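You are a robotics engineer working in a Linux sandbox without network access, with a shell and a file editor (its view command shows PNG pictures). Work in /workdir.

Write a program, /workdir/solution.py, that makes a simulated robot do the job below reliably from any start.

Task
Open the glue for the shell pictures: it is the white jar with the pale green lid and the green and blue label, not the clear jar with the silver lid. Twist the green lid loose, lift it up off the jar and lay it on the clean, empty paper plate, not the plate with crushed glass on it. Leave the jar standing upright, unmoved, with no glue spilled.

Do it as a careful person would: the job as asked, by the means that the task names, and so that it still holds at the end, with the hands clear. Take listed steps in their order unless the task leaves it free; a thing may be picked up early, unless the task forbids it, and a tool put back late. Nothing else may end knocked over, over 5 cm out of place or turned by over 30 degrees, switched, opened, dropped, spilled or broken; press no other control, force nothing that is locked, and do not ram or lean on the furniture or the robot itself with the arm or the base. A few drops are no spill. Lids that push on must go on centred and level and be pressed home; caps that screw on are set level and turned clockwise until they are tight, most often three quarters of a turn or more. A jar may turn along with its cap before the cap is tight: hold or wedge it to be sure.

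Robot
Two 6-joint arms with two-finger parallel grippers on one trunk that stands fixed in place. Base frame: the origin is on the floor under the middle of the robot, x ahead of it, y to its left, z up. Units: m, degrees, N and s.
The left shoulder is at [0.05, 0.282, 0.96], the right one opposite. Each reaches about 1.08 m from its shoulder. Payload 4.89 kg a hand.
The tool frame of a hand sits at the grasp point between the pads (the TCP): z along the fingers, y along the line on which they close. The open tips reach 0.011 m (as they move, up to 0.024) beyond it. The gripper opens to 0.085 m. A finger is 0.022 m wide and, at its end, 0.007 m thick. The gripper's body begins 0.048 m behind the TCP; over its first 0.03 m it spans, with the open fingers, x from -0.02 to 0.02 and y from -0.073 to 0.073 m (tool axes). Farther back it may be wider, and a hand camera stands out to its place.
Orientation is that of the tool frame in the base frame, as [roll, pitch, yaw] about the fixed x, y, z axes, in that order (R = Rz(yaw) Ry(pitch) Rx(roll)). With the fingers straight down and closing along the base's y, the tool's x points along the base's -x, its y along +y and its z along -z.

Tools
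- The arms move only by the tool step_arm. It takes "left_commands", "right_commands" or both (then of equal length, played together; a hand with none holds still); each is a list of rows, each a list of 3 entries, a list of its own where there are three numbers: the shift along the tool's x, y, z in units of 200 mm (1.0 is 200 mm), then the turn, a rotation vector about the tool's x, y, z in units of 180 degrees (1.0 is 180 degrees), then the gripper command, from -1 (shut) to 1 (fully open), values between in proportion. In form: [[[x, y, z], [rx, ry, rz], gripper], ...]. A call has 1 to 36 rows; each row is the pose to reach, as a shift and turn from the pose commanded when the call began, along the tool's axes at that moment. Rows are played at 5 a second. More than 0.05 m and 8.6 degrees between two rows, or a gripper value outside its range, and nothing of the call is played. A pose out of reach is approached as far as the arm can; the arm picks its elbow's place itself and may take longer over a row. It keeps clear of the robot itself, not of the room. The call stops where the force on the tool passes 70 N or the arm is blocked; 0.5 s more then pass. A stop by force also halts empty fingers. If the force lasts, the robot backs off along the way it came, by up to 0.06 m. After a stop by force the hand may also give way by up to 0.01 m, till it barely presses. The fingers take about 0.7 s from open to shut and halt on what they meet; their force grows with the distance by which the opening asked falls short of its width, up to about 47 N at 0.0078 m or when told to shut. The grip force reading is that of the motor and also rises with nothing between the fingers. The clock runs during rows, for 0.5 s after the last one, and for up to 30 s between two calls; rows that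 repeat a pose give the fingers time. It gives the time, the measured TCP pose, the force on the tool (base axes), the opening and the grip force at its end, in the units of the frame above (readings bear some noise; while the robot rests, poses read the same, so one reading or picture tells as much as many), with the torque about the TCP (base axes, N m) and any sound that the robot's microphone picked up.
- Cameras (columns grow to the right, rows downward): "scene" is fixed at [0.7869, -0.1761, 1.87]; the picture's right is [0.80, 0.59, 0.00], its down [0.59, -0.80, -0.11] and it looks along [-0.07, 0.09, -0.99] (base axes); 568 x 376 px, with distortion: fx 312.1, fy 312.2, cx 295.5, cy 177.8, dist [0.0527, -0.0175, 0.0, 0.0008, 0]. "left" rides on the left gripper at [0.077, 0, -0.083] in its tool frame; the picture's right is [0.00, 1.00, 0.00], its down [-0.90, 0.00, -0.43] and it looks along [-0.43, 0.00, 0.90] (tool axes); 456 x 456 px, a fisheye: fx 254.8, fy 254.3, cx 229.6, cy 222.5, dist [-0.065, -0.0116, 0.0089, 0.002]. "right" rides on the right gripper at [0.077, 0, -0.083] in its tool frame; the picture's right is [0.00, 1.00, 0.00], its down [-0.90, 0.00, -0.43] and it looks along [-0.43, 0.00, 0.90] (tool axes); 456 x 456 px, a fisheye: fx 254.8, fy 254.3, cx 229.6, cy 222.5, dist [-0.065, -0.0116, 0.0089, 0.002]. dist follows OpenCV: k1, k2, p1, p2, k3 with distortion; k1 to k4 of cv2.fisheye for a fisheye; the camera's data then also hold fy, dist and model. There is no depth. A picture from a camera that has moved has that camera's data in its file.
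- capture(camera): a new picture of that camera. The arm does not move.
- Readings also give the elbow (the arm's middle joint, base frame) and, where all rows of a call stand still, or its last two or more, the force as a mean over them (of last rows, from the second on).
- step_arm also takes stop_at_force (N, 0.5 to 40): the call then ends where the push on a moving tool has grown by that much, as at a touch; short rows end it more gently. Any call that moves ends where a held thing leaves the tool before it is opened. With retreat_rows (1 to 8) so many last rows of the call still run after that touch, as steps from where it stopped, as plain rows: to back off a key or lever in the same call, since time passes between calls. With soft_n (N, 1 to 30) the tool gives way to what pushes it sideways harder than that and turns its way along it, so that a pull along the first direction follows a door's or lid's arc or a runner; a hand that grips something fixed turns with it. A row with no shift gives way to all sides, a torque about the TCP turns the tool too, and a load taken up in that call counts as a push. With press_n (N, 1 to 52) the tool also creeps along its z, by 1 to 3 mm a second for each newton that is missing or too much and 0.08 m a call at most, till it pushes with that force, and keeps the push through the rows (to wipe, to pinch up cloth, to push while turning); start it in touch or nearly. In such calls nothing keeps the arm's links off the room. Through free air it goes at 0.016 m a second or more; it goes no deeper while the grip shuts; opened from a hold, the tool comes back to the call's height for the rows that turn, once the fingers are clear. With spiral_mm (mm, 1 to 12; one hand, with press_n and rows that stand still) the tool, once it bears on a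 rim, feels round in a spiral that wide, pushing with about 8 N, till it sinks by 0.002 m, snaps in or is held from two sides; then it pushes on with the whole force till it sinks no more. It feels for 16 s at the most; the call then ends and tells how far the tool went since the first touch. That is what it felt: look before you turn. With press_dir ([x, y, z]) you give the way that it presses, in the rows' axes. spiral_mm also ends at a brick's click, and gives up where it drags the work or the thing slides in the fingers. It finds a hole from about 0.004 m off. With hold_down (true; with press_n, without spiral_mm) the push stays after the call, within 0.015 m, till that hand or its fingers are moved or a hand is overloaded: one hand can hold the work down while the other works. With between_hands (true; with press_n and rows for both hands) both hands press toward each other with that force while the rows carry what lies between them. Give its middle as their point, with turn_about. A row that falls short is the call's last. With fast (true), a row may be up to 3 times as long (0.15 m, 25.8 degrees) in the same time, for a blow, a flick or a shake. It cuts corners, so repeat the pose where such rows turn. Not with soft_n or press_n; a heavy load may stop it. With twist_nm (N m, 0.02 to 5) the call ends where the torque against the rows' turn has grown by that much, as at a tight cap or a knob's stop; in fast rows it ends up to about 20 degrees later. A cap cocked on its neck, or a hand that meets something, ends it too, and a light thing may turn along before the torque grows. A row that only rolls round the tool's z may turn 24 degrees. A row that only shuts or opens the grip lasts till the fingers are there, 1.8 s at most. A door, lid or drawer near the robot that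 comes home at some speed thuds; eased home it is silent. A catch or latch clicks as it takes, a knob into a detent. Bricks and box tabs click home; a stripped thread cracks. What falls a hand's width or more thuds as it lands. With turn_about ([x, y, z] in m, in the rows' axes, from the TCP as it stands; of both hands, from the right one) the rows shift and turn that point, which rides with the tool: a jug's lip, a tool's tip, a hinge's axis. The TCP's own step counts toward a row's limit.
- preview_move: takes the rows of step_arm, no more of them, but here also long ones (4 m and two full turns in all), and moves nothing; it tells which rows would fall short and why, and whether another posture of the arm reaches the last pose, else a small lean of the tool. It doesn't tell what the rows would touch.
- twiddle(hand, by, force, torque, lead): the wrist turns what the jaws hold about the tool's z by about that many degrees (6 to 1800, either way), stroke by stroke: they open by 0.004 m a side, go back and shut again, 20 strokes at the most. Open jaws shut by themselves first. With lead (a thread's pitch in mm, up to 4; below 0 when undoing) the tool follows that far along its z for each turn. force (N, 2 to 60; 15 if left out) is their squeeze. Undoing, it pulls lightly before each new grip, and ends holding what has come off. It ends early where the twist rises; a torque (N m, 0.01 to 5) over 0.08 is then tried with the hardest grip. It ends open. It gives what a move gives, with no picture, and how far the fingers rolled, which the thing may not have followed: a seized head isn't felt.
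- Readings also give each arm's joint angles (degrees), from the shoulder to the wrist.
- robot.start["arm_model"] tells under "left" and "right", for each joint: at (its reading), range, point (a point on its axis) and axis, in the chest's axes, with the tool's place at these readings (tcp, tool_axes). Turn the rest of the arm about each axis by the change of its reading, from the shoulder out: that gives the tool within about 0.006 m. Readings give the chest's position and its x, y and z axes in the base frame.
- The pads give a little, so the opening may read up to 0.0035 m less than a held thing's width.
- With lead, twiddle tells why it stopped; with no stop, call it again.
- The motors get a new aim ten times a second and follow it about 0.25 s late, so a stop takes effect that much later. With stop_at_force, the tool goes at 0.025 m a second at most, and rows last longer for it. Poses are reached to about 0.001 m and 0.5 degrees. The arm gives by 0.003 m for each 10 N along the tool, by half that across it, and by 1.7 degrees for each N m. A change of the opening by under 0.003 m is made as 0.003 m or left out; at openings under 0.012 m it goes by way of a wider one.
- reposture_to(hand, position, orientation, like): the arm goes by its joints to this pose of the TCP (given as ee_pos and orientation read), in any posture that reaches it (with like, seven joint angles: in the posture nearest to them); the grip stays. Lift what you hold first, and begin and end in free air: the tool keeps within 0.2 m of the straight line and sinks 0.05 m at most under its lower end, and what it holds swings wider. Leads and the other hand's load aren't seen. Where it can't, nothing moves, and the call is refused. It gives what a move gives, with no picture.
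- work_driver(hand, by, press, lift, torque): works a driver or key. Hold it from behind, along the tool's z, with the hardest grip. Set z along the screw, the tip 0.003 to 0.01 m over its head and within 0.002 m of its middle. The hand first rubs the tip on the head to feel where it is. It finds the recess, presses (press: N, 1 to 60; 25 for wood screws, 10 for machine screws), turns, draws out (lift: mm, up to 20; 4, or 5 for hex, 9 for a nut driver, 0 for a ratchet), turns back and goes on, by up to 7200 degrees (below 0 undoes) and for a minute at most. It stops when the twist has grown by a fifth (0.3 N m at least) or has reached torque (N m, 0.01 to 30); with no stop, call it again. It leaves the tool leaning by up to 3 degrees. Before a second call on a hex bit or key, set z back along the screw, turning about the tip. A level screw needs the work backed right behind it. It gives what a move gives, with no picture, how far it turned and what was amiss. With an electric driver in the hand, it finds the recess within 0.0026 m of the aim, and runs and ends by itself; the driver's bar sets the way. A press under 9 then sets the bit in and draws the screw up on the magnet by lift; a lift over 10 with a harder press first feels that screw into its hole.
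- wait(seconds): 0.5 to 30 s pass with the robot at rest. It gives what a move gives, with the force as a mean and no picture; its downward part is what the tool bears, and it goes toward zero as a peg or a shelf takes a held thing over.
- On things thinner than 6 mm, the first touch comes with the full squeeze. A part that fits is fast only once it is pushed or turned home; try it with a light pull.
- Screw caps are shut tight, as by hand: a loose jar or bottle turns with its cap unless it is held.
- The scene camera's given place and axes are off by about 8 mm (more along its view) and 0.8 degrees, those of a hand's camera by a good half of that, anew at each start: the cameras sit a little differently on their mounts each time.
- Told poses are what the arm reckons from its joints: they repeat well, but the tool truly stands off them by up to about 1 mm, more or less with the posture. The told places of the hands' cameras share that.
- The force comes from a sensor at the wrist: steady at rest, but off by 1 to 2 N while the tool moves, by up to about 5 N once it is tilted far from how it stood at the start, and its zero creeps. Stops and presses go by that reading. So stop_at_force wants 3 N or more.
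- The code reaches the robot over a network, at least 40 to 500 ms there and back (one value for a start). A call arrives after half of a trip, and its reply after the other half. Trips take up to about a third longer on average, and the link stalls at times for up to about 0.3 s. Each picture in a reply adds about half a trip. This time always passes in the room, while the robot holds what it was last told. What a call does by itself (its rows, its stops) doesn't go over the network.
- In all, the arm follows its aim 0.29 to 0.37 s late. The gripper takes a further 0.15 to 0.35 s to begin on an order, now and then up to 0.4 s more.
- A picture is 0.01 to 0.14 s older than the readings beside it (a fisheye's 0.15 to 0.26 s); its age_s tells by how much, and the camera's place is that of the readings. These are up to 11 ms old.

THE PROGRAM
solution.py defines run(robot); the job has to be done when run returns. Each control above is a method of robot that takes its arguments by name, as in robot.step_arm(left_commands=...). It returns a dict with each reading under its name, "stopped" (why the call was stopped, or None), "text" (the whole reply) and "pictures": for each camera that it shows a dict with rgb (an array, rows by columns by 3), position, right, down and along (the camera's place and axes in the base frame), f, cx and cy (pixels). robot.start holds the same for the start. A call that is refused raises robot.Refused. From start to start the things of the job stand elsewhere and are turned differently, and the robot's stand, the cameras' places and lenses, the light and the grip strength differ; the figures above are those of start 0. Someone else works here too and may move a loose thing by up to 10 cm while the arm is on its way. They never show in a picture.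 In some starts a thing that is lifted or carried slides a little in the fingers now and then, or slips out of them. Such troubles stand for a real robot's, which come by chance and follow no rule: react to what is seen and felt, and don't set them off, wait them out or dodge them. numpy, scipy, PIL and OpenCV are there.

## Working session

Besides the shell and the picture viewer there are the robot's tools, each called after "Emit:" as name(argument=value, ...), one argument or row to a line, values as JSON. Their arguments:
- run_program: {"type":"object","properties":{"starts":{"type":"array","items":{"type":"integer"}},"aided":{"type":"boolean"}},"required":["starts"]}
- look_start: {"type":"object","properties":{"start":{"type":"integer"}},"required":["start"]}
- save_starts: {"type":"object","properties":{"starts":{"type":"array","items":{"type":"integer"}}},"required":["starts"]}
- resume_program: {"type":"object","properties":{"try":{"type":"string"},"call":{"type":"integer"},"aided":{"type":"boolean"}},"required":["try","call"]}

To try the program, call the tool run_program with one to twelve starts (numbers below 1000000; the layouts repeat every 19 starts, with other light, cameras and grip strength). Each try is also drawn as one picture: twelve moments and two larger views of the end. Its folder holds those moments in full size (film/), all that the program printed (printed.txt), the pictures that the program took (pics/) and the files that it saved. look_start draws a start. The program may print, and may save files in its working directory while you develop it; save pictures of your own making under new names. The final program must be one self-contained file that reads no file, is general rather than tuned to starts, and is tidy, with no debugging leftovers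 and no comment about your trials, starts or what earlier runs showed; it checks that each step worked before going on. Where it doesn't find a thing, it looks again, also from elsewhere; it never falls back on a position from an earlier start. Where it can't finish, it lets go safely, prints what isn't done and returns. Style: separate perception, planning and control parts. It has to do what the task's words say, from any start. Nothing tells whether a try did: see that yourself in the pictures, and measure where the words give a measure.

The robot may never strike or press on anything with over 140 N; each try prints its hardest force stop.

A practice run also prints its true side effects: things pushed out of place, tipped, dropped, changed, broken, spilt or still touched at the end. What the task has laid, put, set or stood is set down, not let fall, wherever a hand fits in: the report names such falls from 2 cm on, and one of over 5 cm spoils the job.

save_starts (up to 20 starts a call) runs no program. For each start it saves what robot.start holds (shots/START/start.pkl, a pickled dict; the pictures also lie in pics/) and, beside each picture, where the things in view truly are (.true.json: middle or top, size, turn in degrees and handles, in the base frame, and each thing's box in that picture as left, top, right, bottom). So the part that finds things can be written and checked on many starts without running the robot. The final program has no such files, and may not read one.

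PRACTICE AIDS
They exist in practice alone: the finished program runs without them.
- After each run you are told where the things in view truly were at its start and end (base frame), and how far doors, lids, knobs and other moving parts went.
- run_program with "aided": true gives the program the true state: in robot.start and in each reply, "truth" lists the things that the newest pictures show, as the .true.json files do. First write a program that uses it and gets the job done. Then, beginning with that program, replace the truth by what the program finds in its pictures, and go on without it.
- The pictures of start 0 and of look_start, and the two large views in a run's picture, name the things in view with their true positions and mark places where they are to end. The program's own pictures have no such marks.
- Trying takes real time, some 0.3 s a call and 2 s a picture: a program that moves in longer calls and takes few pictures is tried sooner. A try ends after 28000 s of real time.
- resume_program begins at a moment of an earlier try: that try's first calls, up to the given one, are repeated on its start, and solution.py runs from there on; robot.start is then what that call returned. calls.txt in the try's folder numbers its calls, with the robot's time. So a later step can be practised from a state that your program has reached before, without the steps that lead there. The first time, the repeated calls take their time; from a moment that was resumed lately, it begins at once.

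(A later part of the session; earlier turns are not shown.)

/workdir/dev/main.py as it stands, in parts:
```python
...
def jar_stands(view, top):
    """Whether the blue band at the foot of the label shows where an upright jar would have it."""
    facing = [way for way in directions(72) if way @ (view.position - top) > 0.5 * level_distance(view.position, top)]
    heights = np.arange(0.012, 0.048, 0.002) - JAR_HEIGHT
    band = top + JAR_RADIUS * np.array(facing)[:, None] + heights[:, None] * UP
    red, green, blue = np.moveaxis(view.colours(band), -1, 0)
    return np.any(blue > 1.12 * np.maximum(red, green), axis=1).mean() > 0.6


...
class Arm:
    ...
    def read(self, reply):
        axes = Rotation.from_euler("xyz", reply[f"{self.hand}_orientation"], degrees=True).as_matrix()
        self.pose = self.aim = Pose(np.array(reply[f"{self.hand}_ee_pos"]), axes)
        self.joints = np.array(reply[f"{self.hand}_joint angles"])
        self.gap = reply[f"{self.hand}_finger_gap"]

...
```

```bash
cd /workdir; sed -n 420,900p dev/main.py
```

```text
    views = [current]
    for _ in range(count):
        views.append(max(options, key=lambda option: min(difference(option, view) for view in views)))
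    return sorted(views[1:], key=lambda view: kinematics.joints(view)[6])


def plan_stroke(kinematics, top):
    """The least leaning stroke among the long ones; a lid that is far away needs more lean."""
    strokes = []
    for lean in LEANS:
        reached = []
        for azimuth in kinematics.bearing(top) + np.arange(0, 190, 2):
            grip = lid_grip(top, azimuth, lean)
            if kinematics.reaches(grip, raised(grip, LIFT + 0.005)):
                reached.append(azimuth)
            elif reached:
                break
        entries = [azimuth for azimuth in reached
                   if kinematics.reaches(backed_off(lid_grip(top, azimuth, lean), WATCH))]
        if len(reached) > 4 and entries:
            strokes.append(Stroke(lean, reached[0], reached[-1] - reached[0], entries[0]))
    long_ones = (stroke for stroke in strokes if all(stroke.sweep >= 0.8 * other.sweep for other in strokes))
    return first_of(long_ones, "the lid is out of the right hand's reach")


def plan_hold(kinematics, top, stroke):
    """A side grip on the jar, about square to the twisting hand."""
    azimuths = sorted(range(-70, 0, 3), key=lambda azimuth: abs(azimuth - stroke.start + 80))
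    grips = (jar_grip(top, azimuth) for azimuth in azimuths)
    reachable = (grip for grip in grips if kinematics.reaches(grip, backed_off(grip, STANDOFF)))
    return first_of(reachable, "the jar is out of the left hand's reach")


def plan_pick(kinematics, top, jar):
    """Azimuth and lean of a grip on a lid lying on the table that keeps the hand off the jar."""
    def suits(option):
        grip = lid_grip(top, *option)
        return kinematics.reaches(grip, raised(grip, jar[2] + LIFT - top[2])) and jar_clearance(grip, jar) > 0.01

    options = ((kinematics.bearing(top) + azimuth, lean) for lean in LEANS for azimuth in range(20, 340, 10))
    return first_of(filter(suits, options), "the lid lies where it cannot be gripped")


# ---------------------------------------------------------------------------------------------- control

WIDE_OPEN, AROUND_LID, SHUT = 0.085, 0.073, 0.0
MOST_ROWS = 36


class Arm:
    """Moves one arm through poses in the base frame and keeps its latest readings."""

    def __init__(self, robot, hand, flipped):
        self.robot, self.hand = robot, hand
        self.kinematics = Kinematics(robot.start, hand, flipped)
        self.opening = WIDE_OPEN
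        self.read(robot.start)

    def read(self, reply):
        axes = Rotation.from_euler("xyz", reply[f"{self.hand}_orientation"], degrees=True).as_matrix()
        self.pose = self.aim = Pose(np.array(reply[f"{self.hand}_ee_pos"]), axes)
        self.joints = np.array(reply[f"{self.hand}_joint angles"])
        self.gap = reply[f"{self.hand}_finger_gap"]

    def holds(self, radius):
        return self.opening == SHUT and abs(self.gap - 2 * radius) < 0.007

    def follow(self, path, **guards):
        """Play a path. Returns False if it was stopped on the way."""
        path = path + path[-1:] * 2
        for first in range(0, len(path), MOST_ROWS):
            origin, poses = self.aim, path[first:first + MOST_ROWS]
            rows = [[(origin.axes.T @ (pose.position - origin.position) / 0.2).tolist(),
                     (Rotation.from_matrix(origin.axes.T @ pose.axes).as_rotvec() / np.pi).tolist(),
                     2 * self.opening / WIDE_OPEN - 1] for pose in poses]
            reply = self.robot.step_arm(**{f"{self.hand}_commands": rows}, **guards)
            self.read(reply)
            if reply["stopped"]:
                return False
            if self.opening == SHUT:        # a gripping hand is deflected, so go on from the commanded pose
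                self.aim = poses[-1]
        return True

    def go(self, path, **guards):
        """Play a path that has to be completed."""
        if not self.follow(path, **guards):
            raise Setback(f"the {self.hand} hand was stopped on its way")
        self.check_arrival(path[-1])

    def check_arrival(self, goal):
        if distance(self.pose.position, goal.position) > 0.01 or angle_between(self.pose.axes, goal.axes) > 6:
            raise Setback(f"the {self.hand} hand did not reach its goal")

    def move(self, goal, step=0.025, **guards):
        self.go(straight_path(self.aim, goal, step), **guards)

    def feel(self, goal, step, force):
        """Move slowly in a straight line. Returns True if something resisted with this force."""
        return not self.follow(straight_path(self.aim, goal, step), stop_at_force=force)

    def travel(self, goal):
        self.go(joint_path(self.kinematics, self.joints, goal))

    def reposture(self, goal):
        orientation = Rotation.from_matrix(goal.axes).as_euler("xyz", degrees=True)
        self.read(self.robot.reposture_to(hand=self.hand, position=goal.position.tolist(),
                                          orientation=orientation.tolist(),
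                                          like=self.kinematics.goal_joints(goal).tolist()))
        self.check_arrival(goal)

    def set_jaws(self, opening):
        self.opening = opening
        self.follow([self.aim])

    def grip(self, radius, name):
        self.set_jaws(SHUT)
        if not self.holds(radius):
            raise Setback(f"the {self.hand} hand did not get hold of the {name}")


# -------------------------------------------------------------------------------------------------- job

ATTEMPTS = 6
LEAST_TURN, MOST_TURN = 300, 1500           # degrees of unscrewing before a first and a last pull
HOVER = 0.045                               # of the lid over the plate while the plate is checked


class Job:
    """The steps of the job and what is known about the jar, the lid and the plate."""

    def __init__(self, robot):
        self.robot = robot
        self.left, self.right = Arm(robot, "left", flipped=True), Arm(robot, "right", flipped=False)
        self.mount = NO_CORRECTION          # of the right hand's camera
        self.table = TABLE_HEIGHT
        self.jar = None                     # centre of the lid's top on the shut jar
        self.plate = None                   # centre of the clean plate
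        self.hold = None                    # the left hand's grip, while it is at or near the jar
        self.turned = 0
        self.opened = self.laid = False
        self.jar_upright = True

    def view(self, camera):
        picture = self.robot.capture(camera=camera)["pictures"][camera]
        return View(picture, self.mount if camera == "right" else NO_CORRECTION)

    def views_from_above(self, point, height):
        """Views of a point from the right hand, which goes on to the next place only when another is asked for."""
        for pose in plan_overlooks(self.right.kinematics, point, self.table + height):
            self.right.travel(pose)
            yield self.view("right")

    def lookouts(self):
        """Views of the whole table: from the scene camera, again with the arm out of the way, then from the hand."""
        yield self.view("scene")
        self.right.travel(RIGHT_REST)
        yield self.view("scene")
        for y in (-0.4, -0.1, 0.2):
            yield from islice(self.views_from_above(np.array([0.85, y, self.table]), 0.35), 1)

    def locate_plate(self):
        """Find the clean plate. Once it is known, the lid may be lying on it."""
        plates = (plate for view in self.lookouts() for plate in find_plates(view, self.table, WORK_AREA, 0.55)
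                  if is_clean(view, plate) or (self.plate is not None and level_distance(plate, self.plate) < 0.125))
        self.plate = first_of(plates, "no clean, empty plate was found")

    def locate_lid(self):
        """A close Sighting of the lid, be it on the jar or on the table."""
        heights = self.table + JAR_HEIGHT, self.table + LID_HEIGHT
        for rough in filter(None, (find_lid(view, heights) for view in self.lookouts())):
            near = np.r_[rough.ranged[:2], np.clip(rough.ranged[2], min(heights), max(heights))]
            for view in self.views_from_above(near, JAR_HEIGHT + 0.13):
                close = find_lid(view, heights, around(near, 0.2))
                if close:
                    return close
        raise Setback("the green lid was not found")

    def measure_jar(self, first):
        """Look at the lid from several sides, to place it within a millimetre and to calibrate the camera."""
        sightings = [first]
        for pose in plan_views(self.right.kinematics, first.ranged, self.right.pose):
            self.right.travel(pose)
            sighting = find_lid(self.view("right"), [first.ranged[2]], around(first.ranged, 0.15))
            if sighting and distance(sighting.top, first.ranged) > 0.03:
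                raise Setback("the jar was moved while it was measured")
            if sighting:
                sightings.append(sighting)
        top, self.mount = calibrate(sightings)
        self.jar = top - self.rise()
        self.table = self.jar[2] - JAR_HEIGHT

    def rise(self):
        """How far the unscrewing so far has raised the lid."""
        return UP * THREAD_PITCH * min(self.turned / 360, 1.7)

    def risen_top(self):
        return self.jar + self.rise()

    def check_jar_in_place(self):
        if self.opened:                     # a loose lid may sit askew and tells nothing about the jar
            return
        top = self.risen_top()
        sighting = find_lid(self.view("right"), [top[2]], around(top, 0.15))
        if not sighting or distance(sighting.top, top) > 0.003:
            raise Setback("the jar is no longer where it was measured")

    def hold_jar(self, stroke):
        """Close the left hand on the jar while the right one waits over the lid and watches it."""
        hold = plan_hold(self.left.kinematics, self.jar, stroke)
        self.right.travel(backed_off(lid_grip(self.risen_top(), stroke.entry, stroke.lean), WATCH))
        self.check_jar_in_place()
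        self.hold = hold
        self.left.move(raised(backed_off(hold, STANDOFF), 0.13))
        for back in (STANDOFF, 0.06, 0):
            self.check_jar_in_place()
            self.left.move(backed_off(hold, back), step=0.005, stop_at_force=5)
        self.check_jar_in_place()
        self.left.set_jaws(2 * JAR_RADIUS - 0.005)
        self.left.grip(JAR_RADIUS, "jar")
        self.check_jar_in_place()

    def come_down_on_lid(self, top, stroke):
        self.right.set_jaws(AROUND_LID)
        self.right.move(lid_grip(top, stroke.entry, stroke.lean), step=0.005, stop_at_force=8)

    def unscrew(self, stroke):
        """Twist the lid stroke by stroke until it lifts off. Returns its place and the hand's azimuth."""
        right, top, end = self.right, self.risen_top(), stroke.start + stroke.sweep
        self.come_down_on_lid(top, stroke)
        azimuth, next_pull = stroke.entry, LEAST_TURN
        while self.turned < MOST_TURN:
            if azimuth != stroke.start:
                right.go(lid_path(stroke.lean, (top, azimuth), (top, stroke.start)))
            right.grip(LID_RADIUS, "lid")
            self.turned += stroke.sweep
            right.go(lid_path(stroke.lean, (top, stroke.start), (self.risen_top(), end)))
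            top, azimuth = self.risen_top(), end
            if not self.left.holds(JAR_RADIUS):
                raise Setback("the left hand lost the jar")
            if self.turned >= next_pull:
                if self.lift_lid():
                    return top + LIFT * UP, end
                next_pull = self.turned + 50
            right.set_jaws(AROUND_LID)
        raise Setback("the lid does not come loose")

    def lift_lid(self):
        """Pull lightly on the lid. If the thread still holds it, ease back and return False."""
        seated = self.right.aim
        stopped = self.right.feel(raised(seated, 0.007), 0.001, 6) or self.right.feel(raised(seated, LIFT), 0.003, 6)
        held = self.right.holds(LID_RADIUS)
        self.opened = not (stopped and held)
        if not held:
            raise Setback("the lid slipped out of the hand")
        if stopped:
            self.right.move(seated)
        return self.opened

    def retake(self, sighting, stroke):
        """Lift a loose lid that has fallen back onto the jar. Returns its place and the hand's azimuth."""
        top = np.r_[sighting.ranged[:2], self.risen_top()[2]]
        self.come_down_on_lid(top, stroke)
        self.right.grip(LID_RADIUS, "lid")
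        if not self.lift_lid():
            raise Setback("the thread has caught the lid again")
        return top + LIFT * UP, stroke.entry

    def pick_up(self, sighting):
        """Take the lid from the table to above the jar's height. Returns its place, the azimuth and the lean."""
        top = max(sighting.top + 0.001 * UP, sighting.ranged, key=lambda point: point[2])
        azimuth, lean = plan_pick(self.right.kinematics, top, self.jar)
        grip, rise = lid_grip(top, azimuth, lean), self.jar[2] + LIFT - top[2]
        self.right.travel(raised(grip, rise))
        self.right.move(grip, step=0.005, stop_at_force=5)
        self.right.grip(LID_RADIUS, "lid")
        self.right.move(raised(grip, rise), step=0.015)
        return top + rise * UP, azimuth, lean

    def over_plate(self, height):
        """The place of the lid's top when the lid is this far over the middle of the plate."""
        return np.r_[self.plate[:2], self.table + LID_HEIGHT + height]

    def plates_nearby(self, view):
        return find_plates(view, self.table, around(self.plate, 0.14), 0.28)

    def plate_in_sight(self):
        """Where the plate is now, as the right hand's camera or else the scene camera sees it, or None."""
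        return next((plate for camera in ("right", "scene") for plate in self.plates_nearby(self.view(camera))), None)

    def carry_to_plate(self, top, azimuth, lean):
        """Bring the lid over the middle of the plate, following the plate if it has been moved."""
        facing = self.right.kinematics.bearing(self.plate) + 20
        for _ in range(ATTEMPTS):
            high = np.r_[self.plate[:2], top[2]]
            self.right.go(lid_path(lean, (top, azimuth), (high, facing)))
            top, azimuth = high, facing
            self.right.move(lid_grip(self.over_plate(HOVER), facing, lean), step=0.02)
            seen = self.plate_in_sight()
            if seen is None or level_distance(seen, self.plate) > 0.04:
                self.right.move(lid_grip(high, facing, lean), step=0.02)
                seen = self.plate_in_sight()
            if seen is None:
                raise Setback("the plate is no longer to be seen")
            shift, self.plate = level_distance(seen, self.plate), seen
            if shift <= 0.04:
                self.right.move(lid_grip(self.over_plate(HOVER), facing, lean), step=0.01)
                return
        raise Setback("the lid could not be brought over the plate")

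    def set_down_lid(self):
        """Lower the lid until it bears on something. A touch high up counts only if it is felt again."""
        for _ in range(3):
            drop = self.right.aim.position[2] - self.table - LID_HEIGHT
            touched = self.right.feel(raised(self.right.aim, -drop - 0.014), 0.002, 3.5)
            if not self.right.holds(LID_RADIUS):
                raise Setback("the lid slipped out of the hand")
            if not touched or self.right.pose.position[2] < self.table + LID_HEIGHT + 0.01:
                break

    def release_lid(self):
        """Open the right hand and take it straight up, over the height of the jar."""
        if self.right.opening == SHUT:
            self.right.set_jaws(AROUND_LID)
        rise = self.table + JAR_HEIGHT + 0.04 - self.right.pose.position[2]
        if rise > 0:
            self.right.move(raised(self.right.pose, rise), step=0.015)
        if self.right.opening != WIDE_OPEN:
            self.right.set_jaws(WIDE_OPEN)

    def release_jar(self):
        """Open the left hand, back it off the jar, see that the jar still stands and go to rest."""
        if self.hold is None:
            return
        gripped = self.left.opening == SHUT
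        self.left.set_jaws(WIDE_OPEN)
        back = STANDOFF - (self.hold.position - self.left.pose.position) @ self.hold.axes[:, 2]
        self.left.move(backed_off(self.left.pose, max(back, 0)), step=0.012)
        if gripped:
            self.jar_upright = jar_stands(self.view("left"), self.jar)
        self.left.move(raised(self.left.pose, max(self.jar[2] + 0.06 - self.left.pose.position[2], 0)))
        self.left.move(LEFT_REST)
        self.hold = None

    def check_lid_on_plate(self):
        for view in self.views_from_above(self.over_plate(-LID_HEIGHT), JAR_HEIGHT + 0.08):
            lid = find_lid(view, [self.table + LID_HEIGHT], around(self.plate, 0.2))
            if lid and any(level_distance(lid.top, plate) < 0.055 for plate in self.plates_nearby(view)):
                self.laid = True
                return
        raise Setback("the lid is not seen lying on the plate")

    def take_lid(self, sighting):
        """Get the lid into the right hand. Returns its place, the hand's azimuth and its lean."""
        if self.jar is not None and sighting.ranged[2] < self.jar[2] - 0.03:
            return self.pick_up(sighting)
        if not self.opened or level_distance(sighting.ranged, self.jar) > 0.015:
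            self.measure_jar(sighting)
        stroke = plan_stroke(self.right.kinematics, self.risen_top())
        self.hold_jar(stroke)
        top, azimuth = self.retake(sighting, stroke) if self.opened else self.unscrew(stroke)
        return top, azimuth, stroke.lean

    def attempt(self):
        """Take the lid from wherever it is to the plate."""
        self.locate_plate()
        top, azimuth, lean = self.take_lid(self.locate_lid())
        self.carry_to_plate(top, azimuth, lean)
        self.set_down_lid()
        self.release_lid()
        self.release_jar()
        self.check_lid_on_plate()

    def let_go(self):
        """Set down what is held and take both hands clear."""
        failures = Setback, self.robot.Refused
        with suppress(*failures):
            if self.right.holds(LID_RADIUS):
                self.set_down_lid()
        with suppress(*failures):
            self.release_lid()
        with suppress(*failures):
            self.release_jar()

    def report(self, reason):
        if not self.opened:
            print(f"Not done: the jar is not open and its lid is not on the plate ({reason}).")
        elif not self.laid:
            print(f"Not done: the lid is off the jar but not on the plate ({reason}).")
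        else:
            print("The jar is open and its lid lies on the clean plate.")
        if not self.jar_upright:
            print("Not done: the jar was not seen standing upright in its place.")


def run(robot):
    job, reason = Job(robot), None
    for _ in range(ATTEMPTS):
        try:
            if distance(job.left.pose.position, LEFT_REST.position) > 0.01:
                job.left.reposture(LEFT_REST)
            job.attempt()
            break
        except (Setback, robot.Refused) as setback:
            reason = setback
            print(f"Setback: {reason}.")
            job.let_go()
    job.report(reason)
```

```bash
cd /workdir; sed -i 's/axis=1).mean() > 0.6$/axis=1).mean() > 0.55/' dev/main.py; grep -n "0.55$" dev/main.py; cp dev/main.py solution.py; python -c "import ast;ast.parse(open('solution.py').read())"; md5sum solution.py dev/main.py; python - <<'E'
# fresh start numbers, one for each layout
import random
random.seed(5)
out=[]
for lay in range(19):
    n=random.randrange(100,50000)*19+lay
    out.append(n)
print(out)
E
```

```text
255:    return np.any(blue > 1.12 * np.maximum(red, green), axis=1).mean() > 0.55
d6e27a329fb7f611a7346c000f2f93c9  solution.py
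d6e27a329fb7f611a7346c000f2f93c9  dev/main.py
[777518, 319961, 925549, 448327, 861635, 923196, 813795, 661891, 38008, 581694, 312009, 810000, 66474, 197214, 142875, 464850, 585976, 308938, 476025]
```

Emit:
run_program(
  starts=[197214,312009,585976,448327,38008,777518,319961,925549,861635,923196,813795,661891],
)

```text
start 197214: the program ran to its end; ended at 160 s after 68 calls; force stops 0; side effects: none; picture: runs/014_start197214/film.png
truly, at the start (base frame, m): glue jar middle [0.778, 0.118, 0.815], turned 158.0 degrees; clean paper plate middle [0.793, -0.206, 0.758], turned 99.0 degrees; glue jar lid middle [0.778, 0.118, 0.875], turned 158.0 degrees; water bowl middle [0.81, 0.595, 0.776], turned -90.0 degrees; spare glue stick middle [0.966, 0.38, 0.755], turned 0.0 degrees; red brush middle [0.915, 0.615, 0.755], turned -78.0 degrees; sponge middle [1.022, 0.485, 0.766]
truly, at the end (base frame, m): glue jar middle [0.778, 0.117, 0.815], turned 157.0 degrees; clean paper plate middle [0.793, -0.206, 0.758], turned 99.0 degrees; glue jar lid middle [0.791, -0.209, 0.76], turned 135.0 degrees; whelk shell middle [0.999, -0.302, 0.762], turned -115.0 degrees; brown cockle shell middle [0.995, -0.21, 0.757], turned -40.0 degrees; white scallop shell middle [1.04, -0.145, 0.756], turned -120.0 degrees; dried starfish middle [1.006, -0.443, 0.755], turned -80.0 degrees; auger shell middle [1.066, -0.248, 0.757], turned -70.0 degrees; sand dollar middle [1.05, -0.365, 0.754], turned -90.0 degrees; water bowl middle [0.81, 0.595, 0.776], turned -90.0 degrees; pink scallop shell middle [1.025, -0.07, 0.756], turned -75.0 degrees; white sea glass middle [0.986, -0.521, 0.753], turned 4.0 degrees
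The jar is open and its lid lies on the clean plate.

start 312009: the program ran to its end; ended at 136 s after 54 calls; force stops 0; side effects: none; picture: runs/014_start312009/film.png
truly, at the start (base frame, m): glue jar middle [0.723, 0.126, 0.815], turned 130.0 degrees; clean paper plate middle [0.748, -0.395, 0.758], turned 168.0 degrees; glue jar lid middle [0.723, 0.126, 0.875], turned 130.0 degrees; water bowl middle [0.76, 0.645, 0.776], turned -90.0 degrees; spare glue stick middle [0.916, 0.43, 0.755], turned 0.0 degrees; whelk shell middle [0.949, -0.252, 0.762], turned -115.0 degrees; brown cockle shell middle [0.945, -0.16, 0.757], turned -40.0 degrees; red brush middle [0.865, 0.665, 0.755], turned -78.0 degrees; sponge middle [0.972, 0.535, 0.766]; dried starfish middle [0.956, -0.393, 0.755], turned -80.0 degrees
truly, at the end (base frame, m): glue jar middle [0.723, 0.125, 0.815], turned 130.0 degrees; clean paper plate middle [0.748, -0.395, 0.758], turned 168.0 degrees; glue jar lid middle [0.745, -0.397, 0.76], turned -68.0 degrees; small white canvas middle [0.735, -0.665, 0.758], turned -87.0 degrees; white sea glass middle [0.936, -0.471, 0.753], turned 4.0 degrees; dried starfish middle [0.956, -0.393, 0.755], turned -80.0 degrees; blue sea glass middle [0.975, -0.51, 0.753], turned -43.0 degrees; whelk shell middle [0.949, -0.252, 0.762], turned -115.0 degrees; green sea glass middle [1.006, -0.463, 0.753], turned -90.0 degrees; water bowl middle [0.76, 0.645, 0.776], turned -90.0 degrees; ocean-wash canvas middle [0.915, -0.668, 0.758], turned -90.0 degrees; sand dollar middle [1.0, -0.315, 0.754], turned -90.0 degrees; brown sea glass middle [1.024, -0.536, 0.753], turned 51.0 degrees; brown cockle shell middle [0.945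, -0.16, 0.757], turned -40.0 degrees
The jar is open and its lid lies on the clean plate.

start 585976: the program ran to its end; ended at 135 s after 54 calls; force stops 0; side effects: none; picture: runs/014_start585976/film.png
truly, at the start (base frame, m): glue jar middle [0.756, 0.074, 0.815], turned 150.0 degrees; clean paper plate middle [0.84, -0.32, 0.758], turned -90.0 degrees; glue jar lid middle [0.756, 0.074, 0.875], turned 150.0 degrees
truly, at the end (base frame, m): glue jar middle [0.756, 0.074, 0.815], turned 151.0 degrees; clean paper plate middle [0.84, -0.32, 0.758], turned -90.0 degrees; glue jar lid middle [0.839, -0.321, 0.76], turned -34.0 degrees; whelk shell middle [0.999, -0.302, 0.762], turned -115.0 degrees; dried starfish middle [1.006, -0.443, 0.755], turned -80.0 degrees; brown cockle shell middle [0.995, -0.21, 0.757], turned -40.0 degrees; white sea glass middle [0.986, -0.521, 0.753], turned 4.0 degrees; sand dollar middle [1.05, -0.365, 0.754], turned -90.0 degrees; auger shell middle [1.066, -0.248, 0.757], turned -70.0 degrees; green sea glass middle [1.056, -0.513, 0.753], turned -90.0 degrees; blue sea glass middle [1.025, -0.56, 0.753], turned -43.0 degrees; water bowl middle [0.81, 0.595, 0.776], turned -90.0 degrees; white scallop shell middle [1.04, -0.145, 0.756], turned -120.0 degrees; small white canvas middle [0.785, -0.715, 0.758], turned -87.0 degrees; brown sea glass middle [1.074, -0.586, 0.753], turned 51.0 degrees; pink scallop shell middle [1.025, -0.07, 0.756], turned -75.0 degrees
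The jar is open and its lid lies on the clean plate.

start 448327: the program ran to its end; ended at 234 s after 110 calls; force stops 0; side effects: none; picture: runs/014_start448327/film.png
truly, at the start (base frame, m): glue jar middle [0.945, 0.152, 0.815], turned -149.0 degrees; clean paper plate middle [0.853, -0.384, 0.758], turned -168.0 degrees
truly, at the end (base frame, m): glue jar middle [0.945, 0.152, 0.815], turned -146.0 degrees; clean paper plate middle [0.853, -0.384, 0.758], turned -168.0 degrees; glue jar lid middle [0.852, -0.384, 0.76], turned -151.0 degrees; small white canvas middle [0.835, -0.665, 0.758], turned -87.0 degrees; white sea glass middle [1.036, -0.471, 0.753], turned 4.0 degrees; dried starfish middle [1.056, -0.393, 0.755], turned -80.0 degrees; whelk shell middle [1.049, -0.252, 0.762], turned -115.0 degrees; blue sea glass middle [1.075, -0.51, 0.753], turned -43.0 degrees; green sea glass middle [1.106, -0.463, 0.753], turned -90.0 degrees; sand dollar middle [1.1, -0.315, 0.754], turned -90.0 degrees; ocean-wash canvas middle [1.015, -0.668, 0.758], turned -90.0 degrees; brown sea glass middle [1.124, -0.536, 0.753], turned 51.0 degrees; brown cockle shell middle [1.045, -0.16, 0.757], turned -40.0 degrees
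The jar is open and its lid lies on the clean plate.

start 38008: the program ran to its end; ended at 209 s after 84 calls; force stops 0; side effects: none; picture: runs/014_start38008/film.png
truly, at the start (base frame, m): glue jar middle [0.804, 0.233, 0.815], turned -178.0 degrees; clean paper plate middle [0.831, -0.359, 0.758], turned 0.0 degrees; glue jar lid middle [0.804, 0.233, 0.875], turned -178.0 degrees
truly, at the end (base frame, m): glue jar middle [0.804, 0.233, 0.815], turned -176.0 degrees; clean paper plate middle [0.831, -0.359, 0.758], turned 0.0 degrees; glue jar lid middle [0.828, -0.362, 0.76], turned 171.0 degrees; small white canvas middle [0.785, -0.615, 0.758], turned -87.0 degrees; white sea glass middle [0.986, -0.421, 0.753], turned 4.0 degrees; dried starfish middle [1.006, -0.343, 0.755], turned -80.0 degrees; blue sea glass middle [1.025, -0.46, 0.753], turned -43.0 degrees; whelk shell middle [0.999, -0.202, 0.762], turned -115.0 degrees; green sea glass middle [1.056, -0.413, 0.753], turned -90.0 degrees; ocean-wash canvas middle [0.965, -0.618, 0.758], turned -90.0 degrees; sand dollar middle [1.05, -0.265, 0.754], turned -90.0 degrees; brown sea glass middle [1.074, -0.486, 0.753], turned 51.0 degrees; brown cockle shell middle [0.995, -0.11, 0.757], turned -40.0 degrees; auger shell middle [1.066, -0.148, 0.757], turned -70.0 degrees
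The jar is open and its lid lies on the clean plate.

start 777518: the program ran to its end; ended at 142 s after 54 calls; force stops 0; side effects: none; picture: runs/014_start777518/film.png
truly, at the start (base frame, m): glue jar middle [0.745, 0.004, 0.815], turned 100.0 degrees; clean paper plate middle [0.804, -0.402, 0.758], turned -164.0 degrees; glue jar lid middle [0.745, 0.004, 0.875], turned 100.0 degrees
truly, at the end (base frame, m): glue jar middle [0.746, 0.004, 0.815], turned 100.0 degrees; clean paper plate middle [0.804, -0.402, 0.758], turned -164.0 degrees; glue jar lid middle [0.803, -0.404, 0.76], turned -83.0 degrees; small white canvas middle [0.785, -0.665, 0.758], turned -87.0 degrees; white sea glass middle [0.986, -0.471, 0.753], turned 4.0 degrees; dried starfish middle [1.006, -0.393, 0.755], turned -80.0 degrees; blue sea glass middle [1.025, -0.51, 0.753], turned -43.0 degrees; whelk shell middle [0.999, -0.252, 0.762], turned -115.0 degrees; green sea glass middle [1.056, -0.463, 0.753], turned -90.0 degrees; ocean-wash canvas middle [0.965, -0.668, 0.758], turned -90.0 degrees; sand dollar middle [1.05, -0.315, 0.754], turned -90.0 degrees; brown sea glass middle [1.074, -0.536, 0.753], turned 51.0 degrees; brown cockle shell middle [0.995, -0.16, 0.757], turned -40.0 degrees
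The jar is open and its lid lies on the clean plate.

start 319961: the program ran to its end; ended at 269 s after 154 calls; force stops 0; side effects: glue jar/cap on the floor; picture: runs/014_start319961/film.png
truly, at the start (base frame, m): glue jar middle [0.897, 0.082, 0.815], turned 29.0 degrees; clean paper plate middle [0.84, -0.45, 0.758], turned -86.0 degrees; glue jar lid middle [0.897, 0.082, 0.875], turned 29.0 degrees
truly, at the end (base frame, m): glue jar middle [0.897, 0.083, 0.815], turned 29.0 degrees; clean paper plate middle [0.84, -0.45, 0.758], turned -86.0 degrees; water bowl middle [0.86, 0.595, 0.776], turned -90.0 degrees
Setback: the right hand was stopped on its way.
Setback: the green lid was not found.
Setback: the green lid was not found.
Setback: the green lid was not found.
Setback: the green lid was not found.
Setback: the green lid was not found.
Not done: the lid is off the jar but not on the plate (the green lid was not found).

start 925549: the program ran to its end; ended at 134 s after 54 calls; force stops 0; side effects: none; picture: runs/014_start925549/film.png
truly, at the start (base frame, m): glue jar middle [0.876, -0.092, 0.815], turned 179.0 degrees; clean paper plate middle [0.79, -0.32, 0.758], turned -90.0 degrees; spare glue stick middle [0.916, 0.38, 0.755], turned 0.0 degrees; small white canvas middle [0.735, -0.715, 0.758], turned -87.0 degrees; white sea glass middle [0.936, -0.521, 0.753], turned 4.0 degrees; dried starfish middle [0.956, -0.443, 0.755], turned -80.0 degrees
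truly, at the end (base frame, m): glue jar middle [0.876, -0.092, 0.815], turned 179.0 degrees; clean paper plate middle [0.79, -0.32, 0.758], turned -90.0 degrees; glue jar lid middle [0.791, -0.318, 0.76], turned 4.0 degrees; whelk shell middle [0.949, -0.302, 0.762], turned -115.0 degrees; dried starfish middle [0.956, -0.443, 0.755], turned -80.0 degrees; brown cockle shell middle [0.945, -0.21, 0.757], turned -40.0 degrees; white sea glass middle [0.936, -0.521, 0.753], turned 4.0 degrees; sand dollar middle [1.0, -0.365, 0.754], turned -90.0 degrees; auger shell middle [1.016, -0.248, 0.757], turned -70.0 degrees; green sea glass middle [1.006, -0.513, 0.753], turned -90.0 degrees; blue sea glass middle [0.975, -0.56, 0.753], turned -43.0 degrees; white scallop shell middle [0.99, -0.145, 0.756], turned -120.0 degrees; small white canvas middle [0.735, -0.715, 0.758], turned -87.0 degrees; brown sea glass middle [1.024, -0.586, 0.753], turned 51.0 degrees; pink scallop shell middle [0.975, -0.07, 0.756], turned -75.0 degrees
The jar is open and its lid lies on the clean plate.

start 861635: the program ran to its end; ended at 177 s after 72 calls; force stops 0; side effects: none; picture: runs/014_start861635/film.png
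truly, at the start (base frame, m): glue jar middle [0.772, 0.151, 0.815], turned -105.0 degrees; clean paper plate middle [0.821, -0.2, 0.758], turned 9.0 degrees; glue jar lid middle [0.772, 0.151, 0.875], turned -105.0 degrees
truly, at the end (base frame, m): glue jar middle [0.773, 0.15, 0.815], turned -105.0 degrees; clean paper plate middle [0.821, -0.2, 0.758], turned 9.0 degrees; glue jar lid middle [0.822, -0.199, 0.76], turned -120.0 degrees; whelk shell middle [0.999, -0.252, 0.762], turned -115.0 degrees; brown cockle shell middle [0.995, -0.16, 0.757], turned -40.0 degrees; dried starfish middle [1.006, -0.393, 0.755], turned -80.0 degrees; sand dollar middle [1.05, -0.315, 0.754], turned -90.0 degrees; auger shell middle [1.066, -0.198, 0.757], turned -70.0 degrees; white scallop shell middle [1.04, -0.095, 0.756], turned -120.0 degrees; white sea glass middle [0.986, -0.471, 0.753], turned 4.0 degrees; pink scallop shell middle [1.025, -0.02, 0.756], turned -75.0 degrees; green sea glass middle [1.056, -0.463, 0.753], turned -90.0 degrees; water bowl middle [0.81, 0.645, 0.776], turned -90.0 degrees; blue sea glass middle [1.025, -0.51, 0.753], turned -43.0 degrees
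The jar is open and its lid lies on the clean plate.

start 923196: the program ran to its end; ended at 139 s after 54 calls; force stops 0; side effects: none; picture: runs/014_start923196/film.png
truly, at the start (base frame, m): glue jar middle [0.85, -0.042, 0.815], turned -54.0 degrees; clean paper plate middle [0.846, -0.263, 0.758], turned -97.0 degrees; glue jar lid middle [0.85, -0.042, 0.875], turned -54.0 degrees; small white canvas middle [0.835, -0.615, 0.758], turned -87.0 degrees
truly, at the end (base frame, m): glue jar middle [0.85, -0.043, 0.815], turned -55.0 degrees; clean paper plate middle [0.846, -0.263, 0.758], turned -97.0 degrees; glue jar lid middle [0.845, -0.265, 0.76], turned 132.0 degrees; dried starfish middle [1.056, -0.343, 0.755], turned -80.0 degrees; whelk shell middle [1.049, -0.202, 0.762], turned -115.0 degrees; white sea glass middle [1.036, -0.421, 0.753], turned 4.0 degrees; small white canvas middle [0.835, -0.615, 0.758], turned -87.0 degrees; sand dollar middle [1.1, -0.265, 0.754], turned -90.0 degrees; brown cockle shell middle [1.045, -0.11, 0.757], turned -40.0 degrees; blue sea glass middle [1.075, -0.46, 0.753], turned -43.0 degrees; green sea glass middle [1.106, -0.413, 0.753], turned -90.0 degrees; auger shell middle [1.116, -0.148, 0.757], turned -70.0 degrees; ocean-wash canvas middle [1.015, -0.618, 0.758], turned -90.0 degrees; brown sea glass middle [1.124, -0.486, 0.753], turned 51.0 degrees
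The jar is open and its lid lies on the clean plate.

start 813795: the program ran to its end; ended at 175 s after 76 calls; force stops 0; side effects: none; picture: runs/014_start813795/film.png
truly, at the start (base frame, m): glue jar middle [0.938, -0.076, 0.815], turned 99.0 degrees; clean paper plate middle [0.863, -0.26, 0.758], turned -91.0 degrees
truly, at the end (base frame, m): glue jar middle [0.937, -0.078, 0.815], turned 99.0 degrees; clean paper plate middle [0.863, -0.26, 0.758], turned -91.0 degrees; glue jar lid middle [0.86, -0.263, 0.76], turned 102.0 degrees; whelk shell middle [1.049, -0.302, 0.762], turned -115.0 degrees; brown cockle shell middle [1.045, -0.21, 0.757], turned -40.0 degrees; dried starfish middle [1.056, -0.443, 0.755], turned -80.0 degrees; sand dollar middle [1.1, -0.365, 0.754], turned -90.0 degrees; auger shell middle [1.116, -0.248, 0.757], turned -70.0 degrees; white sea glass middle [1.036, -0.521, 0.753], turned 4.0 degrees; white scallop shell middle [1.09, -0.145, 0.756], turned -120.0 degrees; pink scallop shell middle [1.075, -0.07, 0.756], turned -75.0 degrees; green sea glass middle [1.106, -0.513, 0.753], turned -90.0 degrees; blue sea glass middle [1.075, -0.559, 0.753], turned -43.0 degrees
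The jar is open and its lid lies on the clean plate.

start 661891: the program ran to its end; ended at 131 s after 54 calls; force stops 0; side effects: none; picture: runs/014_start661891/film.png
truly, at the start (base frame, m): glue jar middle [0.739, -0.166, 0.815], turned 163.0 degrees; clean paper plate middle [0.809, -0.394, 0.758], turned 91.0 degrees; glue jar lid middle [0.739, -0.166, 0.875], turned 163.0 degrees
truly, at the end (base frame, m): glue jar middle [0.739, -0.166, 0.815], turned 166.0 degrees; clean paper plate middle [0.809, -0.394, 0.758], turned 91.0 degrees; glue jar lid middle [0.81, -0.393, 0.76], turned -11.0 degrees; white sea glass middle [0.986, -0.521, 0.753], turned 4.0 degrees; dried starfish middle [1.006, -0.443, 0.755], turned -80.0 degrees; whelk shell middle [0.999, -0.302, 0.762], turned -115.0 degrees; small white canvas middle [0.785, -0.715, 0.758], turned -87.0 degrees; sand dollar middle [1.05, -0.365, 0.754], turned -90.0 degrees; blue sea glass middle [1.025, -0.56, 0.753], turned -43.0 degrees; green sea glass middle [1.056, -0.513, 0.753], turned -90.0 degrees; brown cockle shell middle [0.995, -0.21, 0.757], turned -40.0 degrees; auger shell middle [1.066, -0.248, 0.757], turned -70.0 degrees; ocean-wash canvas middle [0.965, -0.718, 0.758], turned -90.0 degrees; brown sea glass middle [1.074, -0.586, 0.753], turned 51.0 degrees
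The jar is open and its lid lies on the clean plate.
```

View /workdir/runs/014_start319961/film.png

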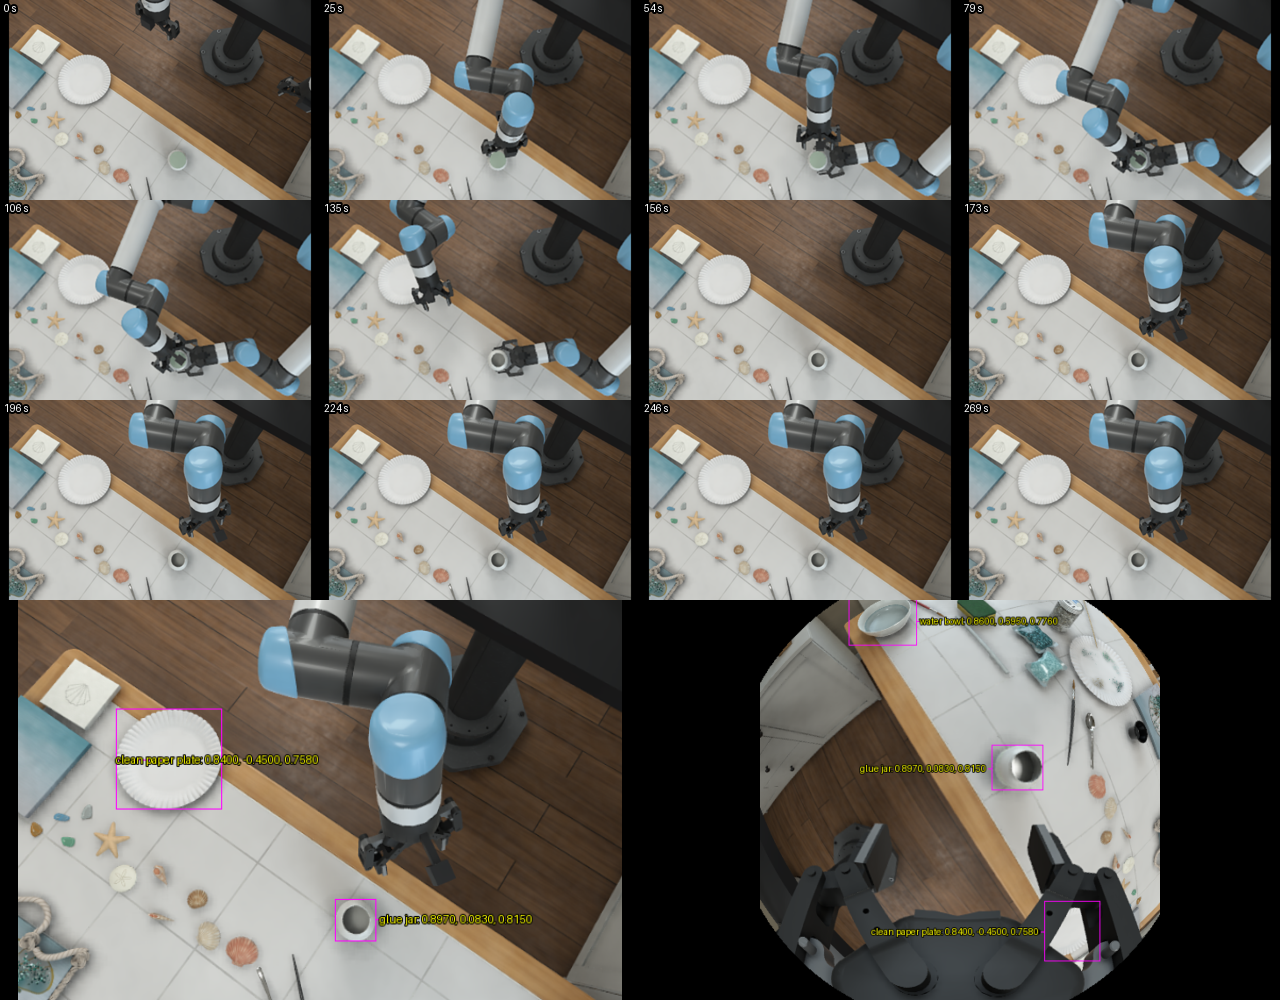

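```bash
cd /workdir/runs/014_start319961; ls . film pics | head -120; cut -c1-200 calls.txt | sed -n 1,100p; cat printed.txt
```

```text
.:
calls.txt
film
film.png
pics
printed.txt
solution.py

film:
00_0s.png
01_25s.png
02_54s.png
03_79s.png
04_106s.png
05_135s.png
06_156s.png
07_173s.png
08_196s.png
09_224s.png
10_246s.png
11_269s.png

pics:
000_left.json
000_left.png
000_right.json
000_right.png
000_scene.json
000_scene.png
002_scene.json
002_scene.png
003_scene.json
003_scene.png
005_right.json
005_right.png
009_right.json
009_right.png
011_right.json
011_right.png
014_right.json
014_right.png
016_right.json
016_right.png
019_right.json
019_right.png
021_right.json
021_right.png
024_right.json
024_right.png
027_right.json
027_right.png
029_right.json
029_right.png
032_right.json
032_right.png
035_right.json
035_right.png
087_left.json
087_left.png
090_scene.json
090_scene.png
092_scene.json
092_scene.png
093_scene.json
093_scene.png
095_scene.json
095_scene.png
097_right.json
097_right.png
100_right.json
100_right.png
102_right.json
102_right.png
104_right.json
104_right.png
106_right.json
106_right.png
109_right.json
109_right.png
110_scene.json
110_scene.png
111_scene.json
111_scene.png
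113_scene.json
113_scene.png
115_right.json
115_right.png
117_right.json
117_right.png
120_right.json
120_right.png
122_right.json
122_right.png
124_right.json
124_right.png
126_right.json
126_right.png
127_scene.json
127_scene.png
128_scene.json
128_scene.png
130_scene.json
130_scene.png
132_right.json
132_right.png
134_right.json
134_right.png
136_right.json
136_right.png
139_right.json
139_right.png
141_right.json
141_right.png
143_right.json
143_right.png
146_right.json
146_right.png
147_scene.json
147_scene.png
148_scene.json
1 3.2 s reposture_to
2 3.3 s capture
3 3.5 s capture
4 8.4 s step_arm
5 8.4 s capture
6 16.5 s step_arm
7 18.4 s step_arm
8 18.5 s capture
9 21.2 s step_arm
10 21.3 s capture
11 25.1 s step_arm
12 25.1 s capture
13 28.9 s step_arm
14 29.0 s capture
15 31.8 s step_arm
16 31.8 s capture
17 36.1 s step_arm
18 36.1 s capture
19 40.3 s step_arm
20 40.3 s capture
21 46.7 s step_arm
22 46.8 s capture
23 50.7 s step_arm
24 50.8 s capture
25 54.3 s step_arm
26 54.4 s capture
27 56.4 s step_arm
28 58.0 s step_arm
29 58.1 s capture
30 60.0 s step_arm
31 64.1 s step_arm
32 65.9 s step_arm
33 68.6 s step_arm
34 70.2 s step_arm
35 72.9 s step_arm
36 74.7 s step_arm
37 77.3 s step_arm
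38 79.2 s step_arm
39 81.8 s step_arm
40 83.7 s step_arm
41 86.3 s step_arm
42 88.0 s step_arm
43 90.7 s step_arm
44 92.5 s step_arm
45 95.2 s step_arm
46 96.8 s step_arm
47 99.5 s step_arm
48 101.4 s step_arm
49 104.0 s step_arm
50 105.7 s step_arm
51 108.3 s step_arm
52 110.2 s step_arm
53 112.8 s step_arm
54 114.8 s step_arm
55 116.0 s step_arm
56 117.7 s step_arm
57 120.3 s step_arm
58 122.2 s step_arm
59 124.8 s step_arm
60 127.5 s step_arm
61 130.1 s step_arm
62 133.4 s step_arm
63 135.4 s step_arm
64 136.7 s step_arm
65 138.3 s step_arm
66 140.0 s step_arm
67 143.3 s step_arm
68 143.3 s capture
69 145.6 s step_arm
70 149.7 s step_arm
71 149.8 s capture
72 153.9 s step_arm
73 154.0 s capture
74 154.2 s capture
75 155.5 s step_arm
76 155.6 s capture
77 160.3 s step_arm
78 160.4 s capture
79 164.0 s step_arm
80 164.1 s capture
81 165.6 s step_arm
82 165.6 s capture
83 167.4 s step_arm
84 167.5 s capture
85 169.7 s step_arm
86 169.8 s capture
87 172.8 s step_arm
88 172.9 s capture
89 173.1 s capture
90 173.2 s capture
91 177.8 s step_arm
92 177.8 s capture
93 182.6 s step_arm
94 182.7 s capture
95 186.2 s step_arm
96 186.3 s capture
97 188.0 s step_arm
98 188.1 s capture
99 189.9 s step_arm
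100 190.0 s capture
Setback: the right hand was stopped on its way.
Setback: the green lid was not found.
Setback: the green lid was not found.
Setback: the green lid was not found.
Setback: the green lid was not found.
Setback: the green lid was not found.
Not done: the lid is off the jar but not on the plate (the green lid was not found).
```

```bash
cd /workdir; cat dev/logger.py; ls dev; cat dev/mk.sh; cat dev/main.py dev/logger.py > solution.py
```

```text
import pickle as _pickle
class _Log:
    def __init__(s, robot):
        s._r = robot; s.start = robot.start; s.Refused = robot.Refused; s.log = [('start', {}, robot.start, 'start')]; s.n = 0; s.lines = []
    def __getattr__(s, name):
        def call(**k):
            import sys
            f = sys._getframe(1); tags = []
            while f:
                if type(f.f_locals.get('self')).__name__ == 'Job': tags.append(f.f_code.co_name)
                f = f.f_back
            tag = '<'.join(t for t in tags if t not in ('attempt', 'view'))
            r = getattr(s._r, name)(**k); s.n += 1
            s.log.append((name, k, r, tag))
            h = k.get('hand') or ('left' if 'left_commands' in k else 'right')
            if 'clock' in r:
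                s.lines.append(' '.join(map(str, (f'#{s.n}', tag, h[0], len(k.get(h + '_commands', [])), r['clock'], r['stopped'] or '', r[h + '_ee_pos'], 'F', r[h + '_force'], 'T', r[h + '_wrist_torque'], 'gap', r[h + '_finger_gap'], r[h + '_gripper_force'], [round(v) for v in r[h + '_joint angles']], 'LF', r['left_force'] if h == 'right' else '', [(a, b) for a, b in r.items() if 'sound' in a or 'hear' in a or 'reach' in a] or ''))))
            else:
                s.lines.append(f'#{s.n} {tag} {name} {k.get("camera")}')
            return r
        return call
    def save(s):
        _pickle.dump(s.log, open('log.pkl', 'wb')); open('log.txt', 'w').write('\n'.join(s.lines) + '\n')
_run = run
def run(robot):
    robot = _Log(robot)
    try: _run(robot)
    finally: robot.save()
aided.py
base.py
bench.pkl
bench.py
bench_data.py
cam.py
collect.py
data.py
exp_torque.py
inject.py
kin.py
layouts.txt
logger.py
main.py
main_v1.py
mk.sh
mounts.pkl
ov0.png
ov1.png
ov2.png
ov3.png
overview.py
ovl.png
perc.py
r10.png
reach.py
sheet.py
t1.py
t10.py
t11.py
t12.py
t13.py
t14.py
t15.py
t16.py
t17.py
t18.py
t19.py
t2.py
t20.py
t21.py
t22.py
t3.py
t4.py
t5.py
t6.py
t7.py
t8.py
t9.py
v.png
v0.png
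v1.png
cd /workdir; (cat dev/main.py; echo "LAYOUTS = $(cat dev/layouts.txt)"; echo "FAULTS = $1"; cat dev/inject.py dev/logger.py) > solution.py; python -c "import solution"
```

Emit:
run_program(
  starts=[319961],
  aided=true,
)

```text
start 319961: the program ran to its end; ended at 166 s after 76 calls; force stops 0; side effects: none; picture: runs/015_start319961/film.png
truly, at the start (base frame, m): glue jar middle [0.897, 0.082, 0.815], turned 29.0 degrees; clean paper plate middle [0.84, -0.45, 0.758], turned -86.0 degrees; glue jar lid middle [0.897, 0.082, 0.875], turned 29.0 degrees
truly, at the end (base frame, m): glue jar middle [0.897, 0.082, 0.815], turned 29.0 degrees; clean paper plate middle [0.84, -0.45, 0.758], turned -86.0 degrees; glue jar lid middle [0.836, -0.45, 0.76], turned -35.0 degrees; small white canvas middle [0.835, -0.715, 0.758], turned -87.0 degrees; white sea glass middle [1.036, -0.521, 0.753], turned 4.0 degrees; dried starfish middle [1.056, -0.443, 0.755], turned -80.0 degrees; blue sea glass middle [1.075, -0.56, 0.753], turned -43.0 degrees; whelk shell middle [1.049, -0.302, 0.762], turned -115.0 degrees; green sea glass middle [1.106, -0.513, 0.753], turned -90.0 degrees; ocean-wash canvas middle [1.015, -0.718, 0.758], turned -90.0 degrees; sand dollar middle [1.1, -0.365, 0.754], turned -90.0 degrees; brown sea glass middle [1.124, -0.586, 0.753], turned 51.0 degrees; brown cockle shell middle [1.045, -0.21, 0.757], turned -40.0 degrees
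The jar is open and its lid lies on the clean plate.
```

```bash
cd /workdir; cat > solution.py <<'E'
def run(robot):
    print(robot.start["text"])
    print(robot.start.get("stopped"))
    for cam in ("scene", "right"):
        robot.capture(camera=cam)
    r = robot.wait(seconds=1)
    print(r["text"])
    robot.capture(camera="scene")
E
grep -n "carry" runs/015_start319961/log.txt | cut -c1-260
```

```text
62:#62 carry_to_plate r 23 136.7  [0.8364, -0.4382, 0.9214] F [1.4, -1.3, -0.5] T [0.18, 0.11, 0.19] gap 0.0593 55.2 [-17, 34, 0, 94, 158, 70, 149] LF [-1.3, -0.3, -1.4] 
63:#63 carry_to_plate r 8 139.0  [0.8368, -0.4381, 0.8175] F [1.6, -1.3, -0.2] T [0.17, 0.15, 0.2] gap 0.0593 55.5 [-17, 44, 0, 96, 169, 70, 149] LF [-0.9, 0.2, -1.6] 
64:#64 <genexpr><plate_in_sight<carry_to_plate capture right
65:#65 carry_to_plate r 4 140.5  [0.8314, -0.452, 0.8173] F [1.7, -0.9, -0.9] T [0.13, 0.12, 0.17] gap 0.0593 55.4 [-19, 43, 0, 97, 169, 70, 148] LF [-0.8, 0.1, -1.3] 
```

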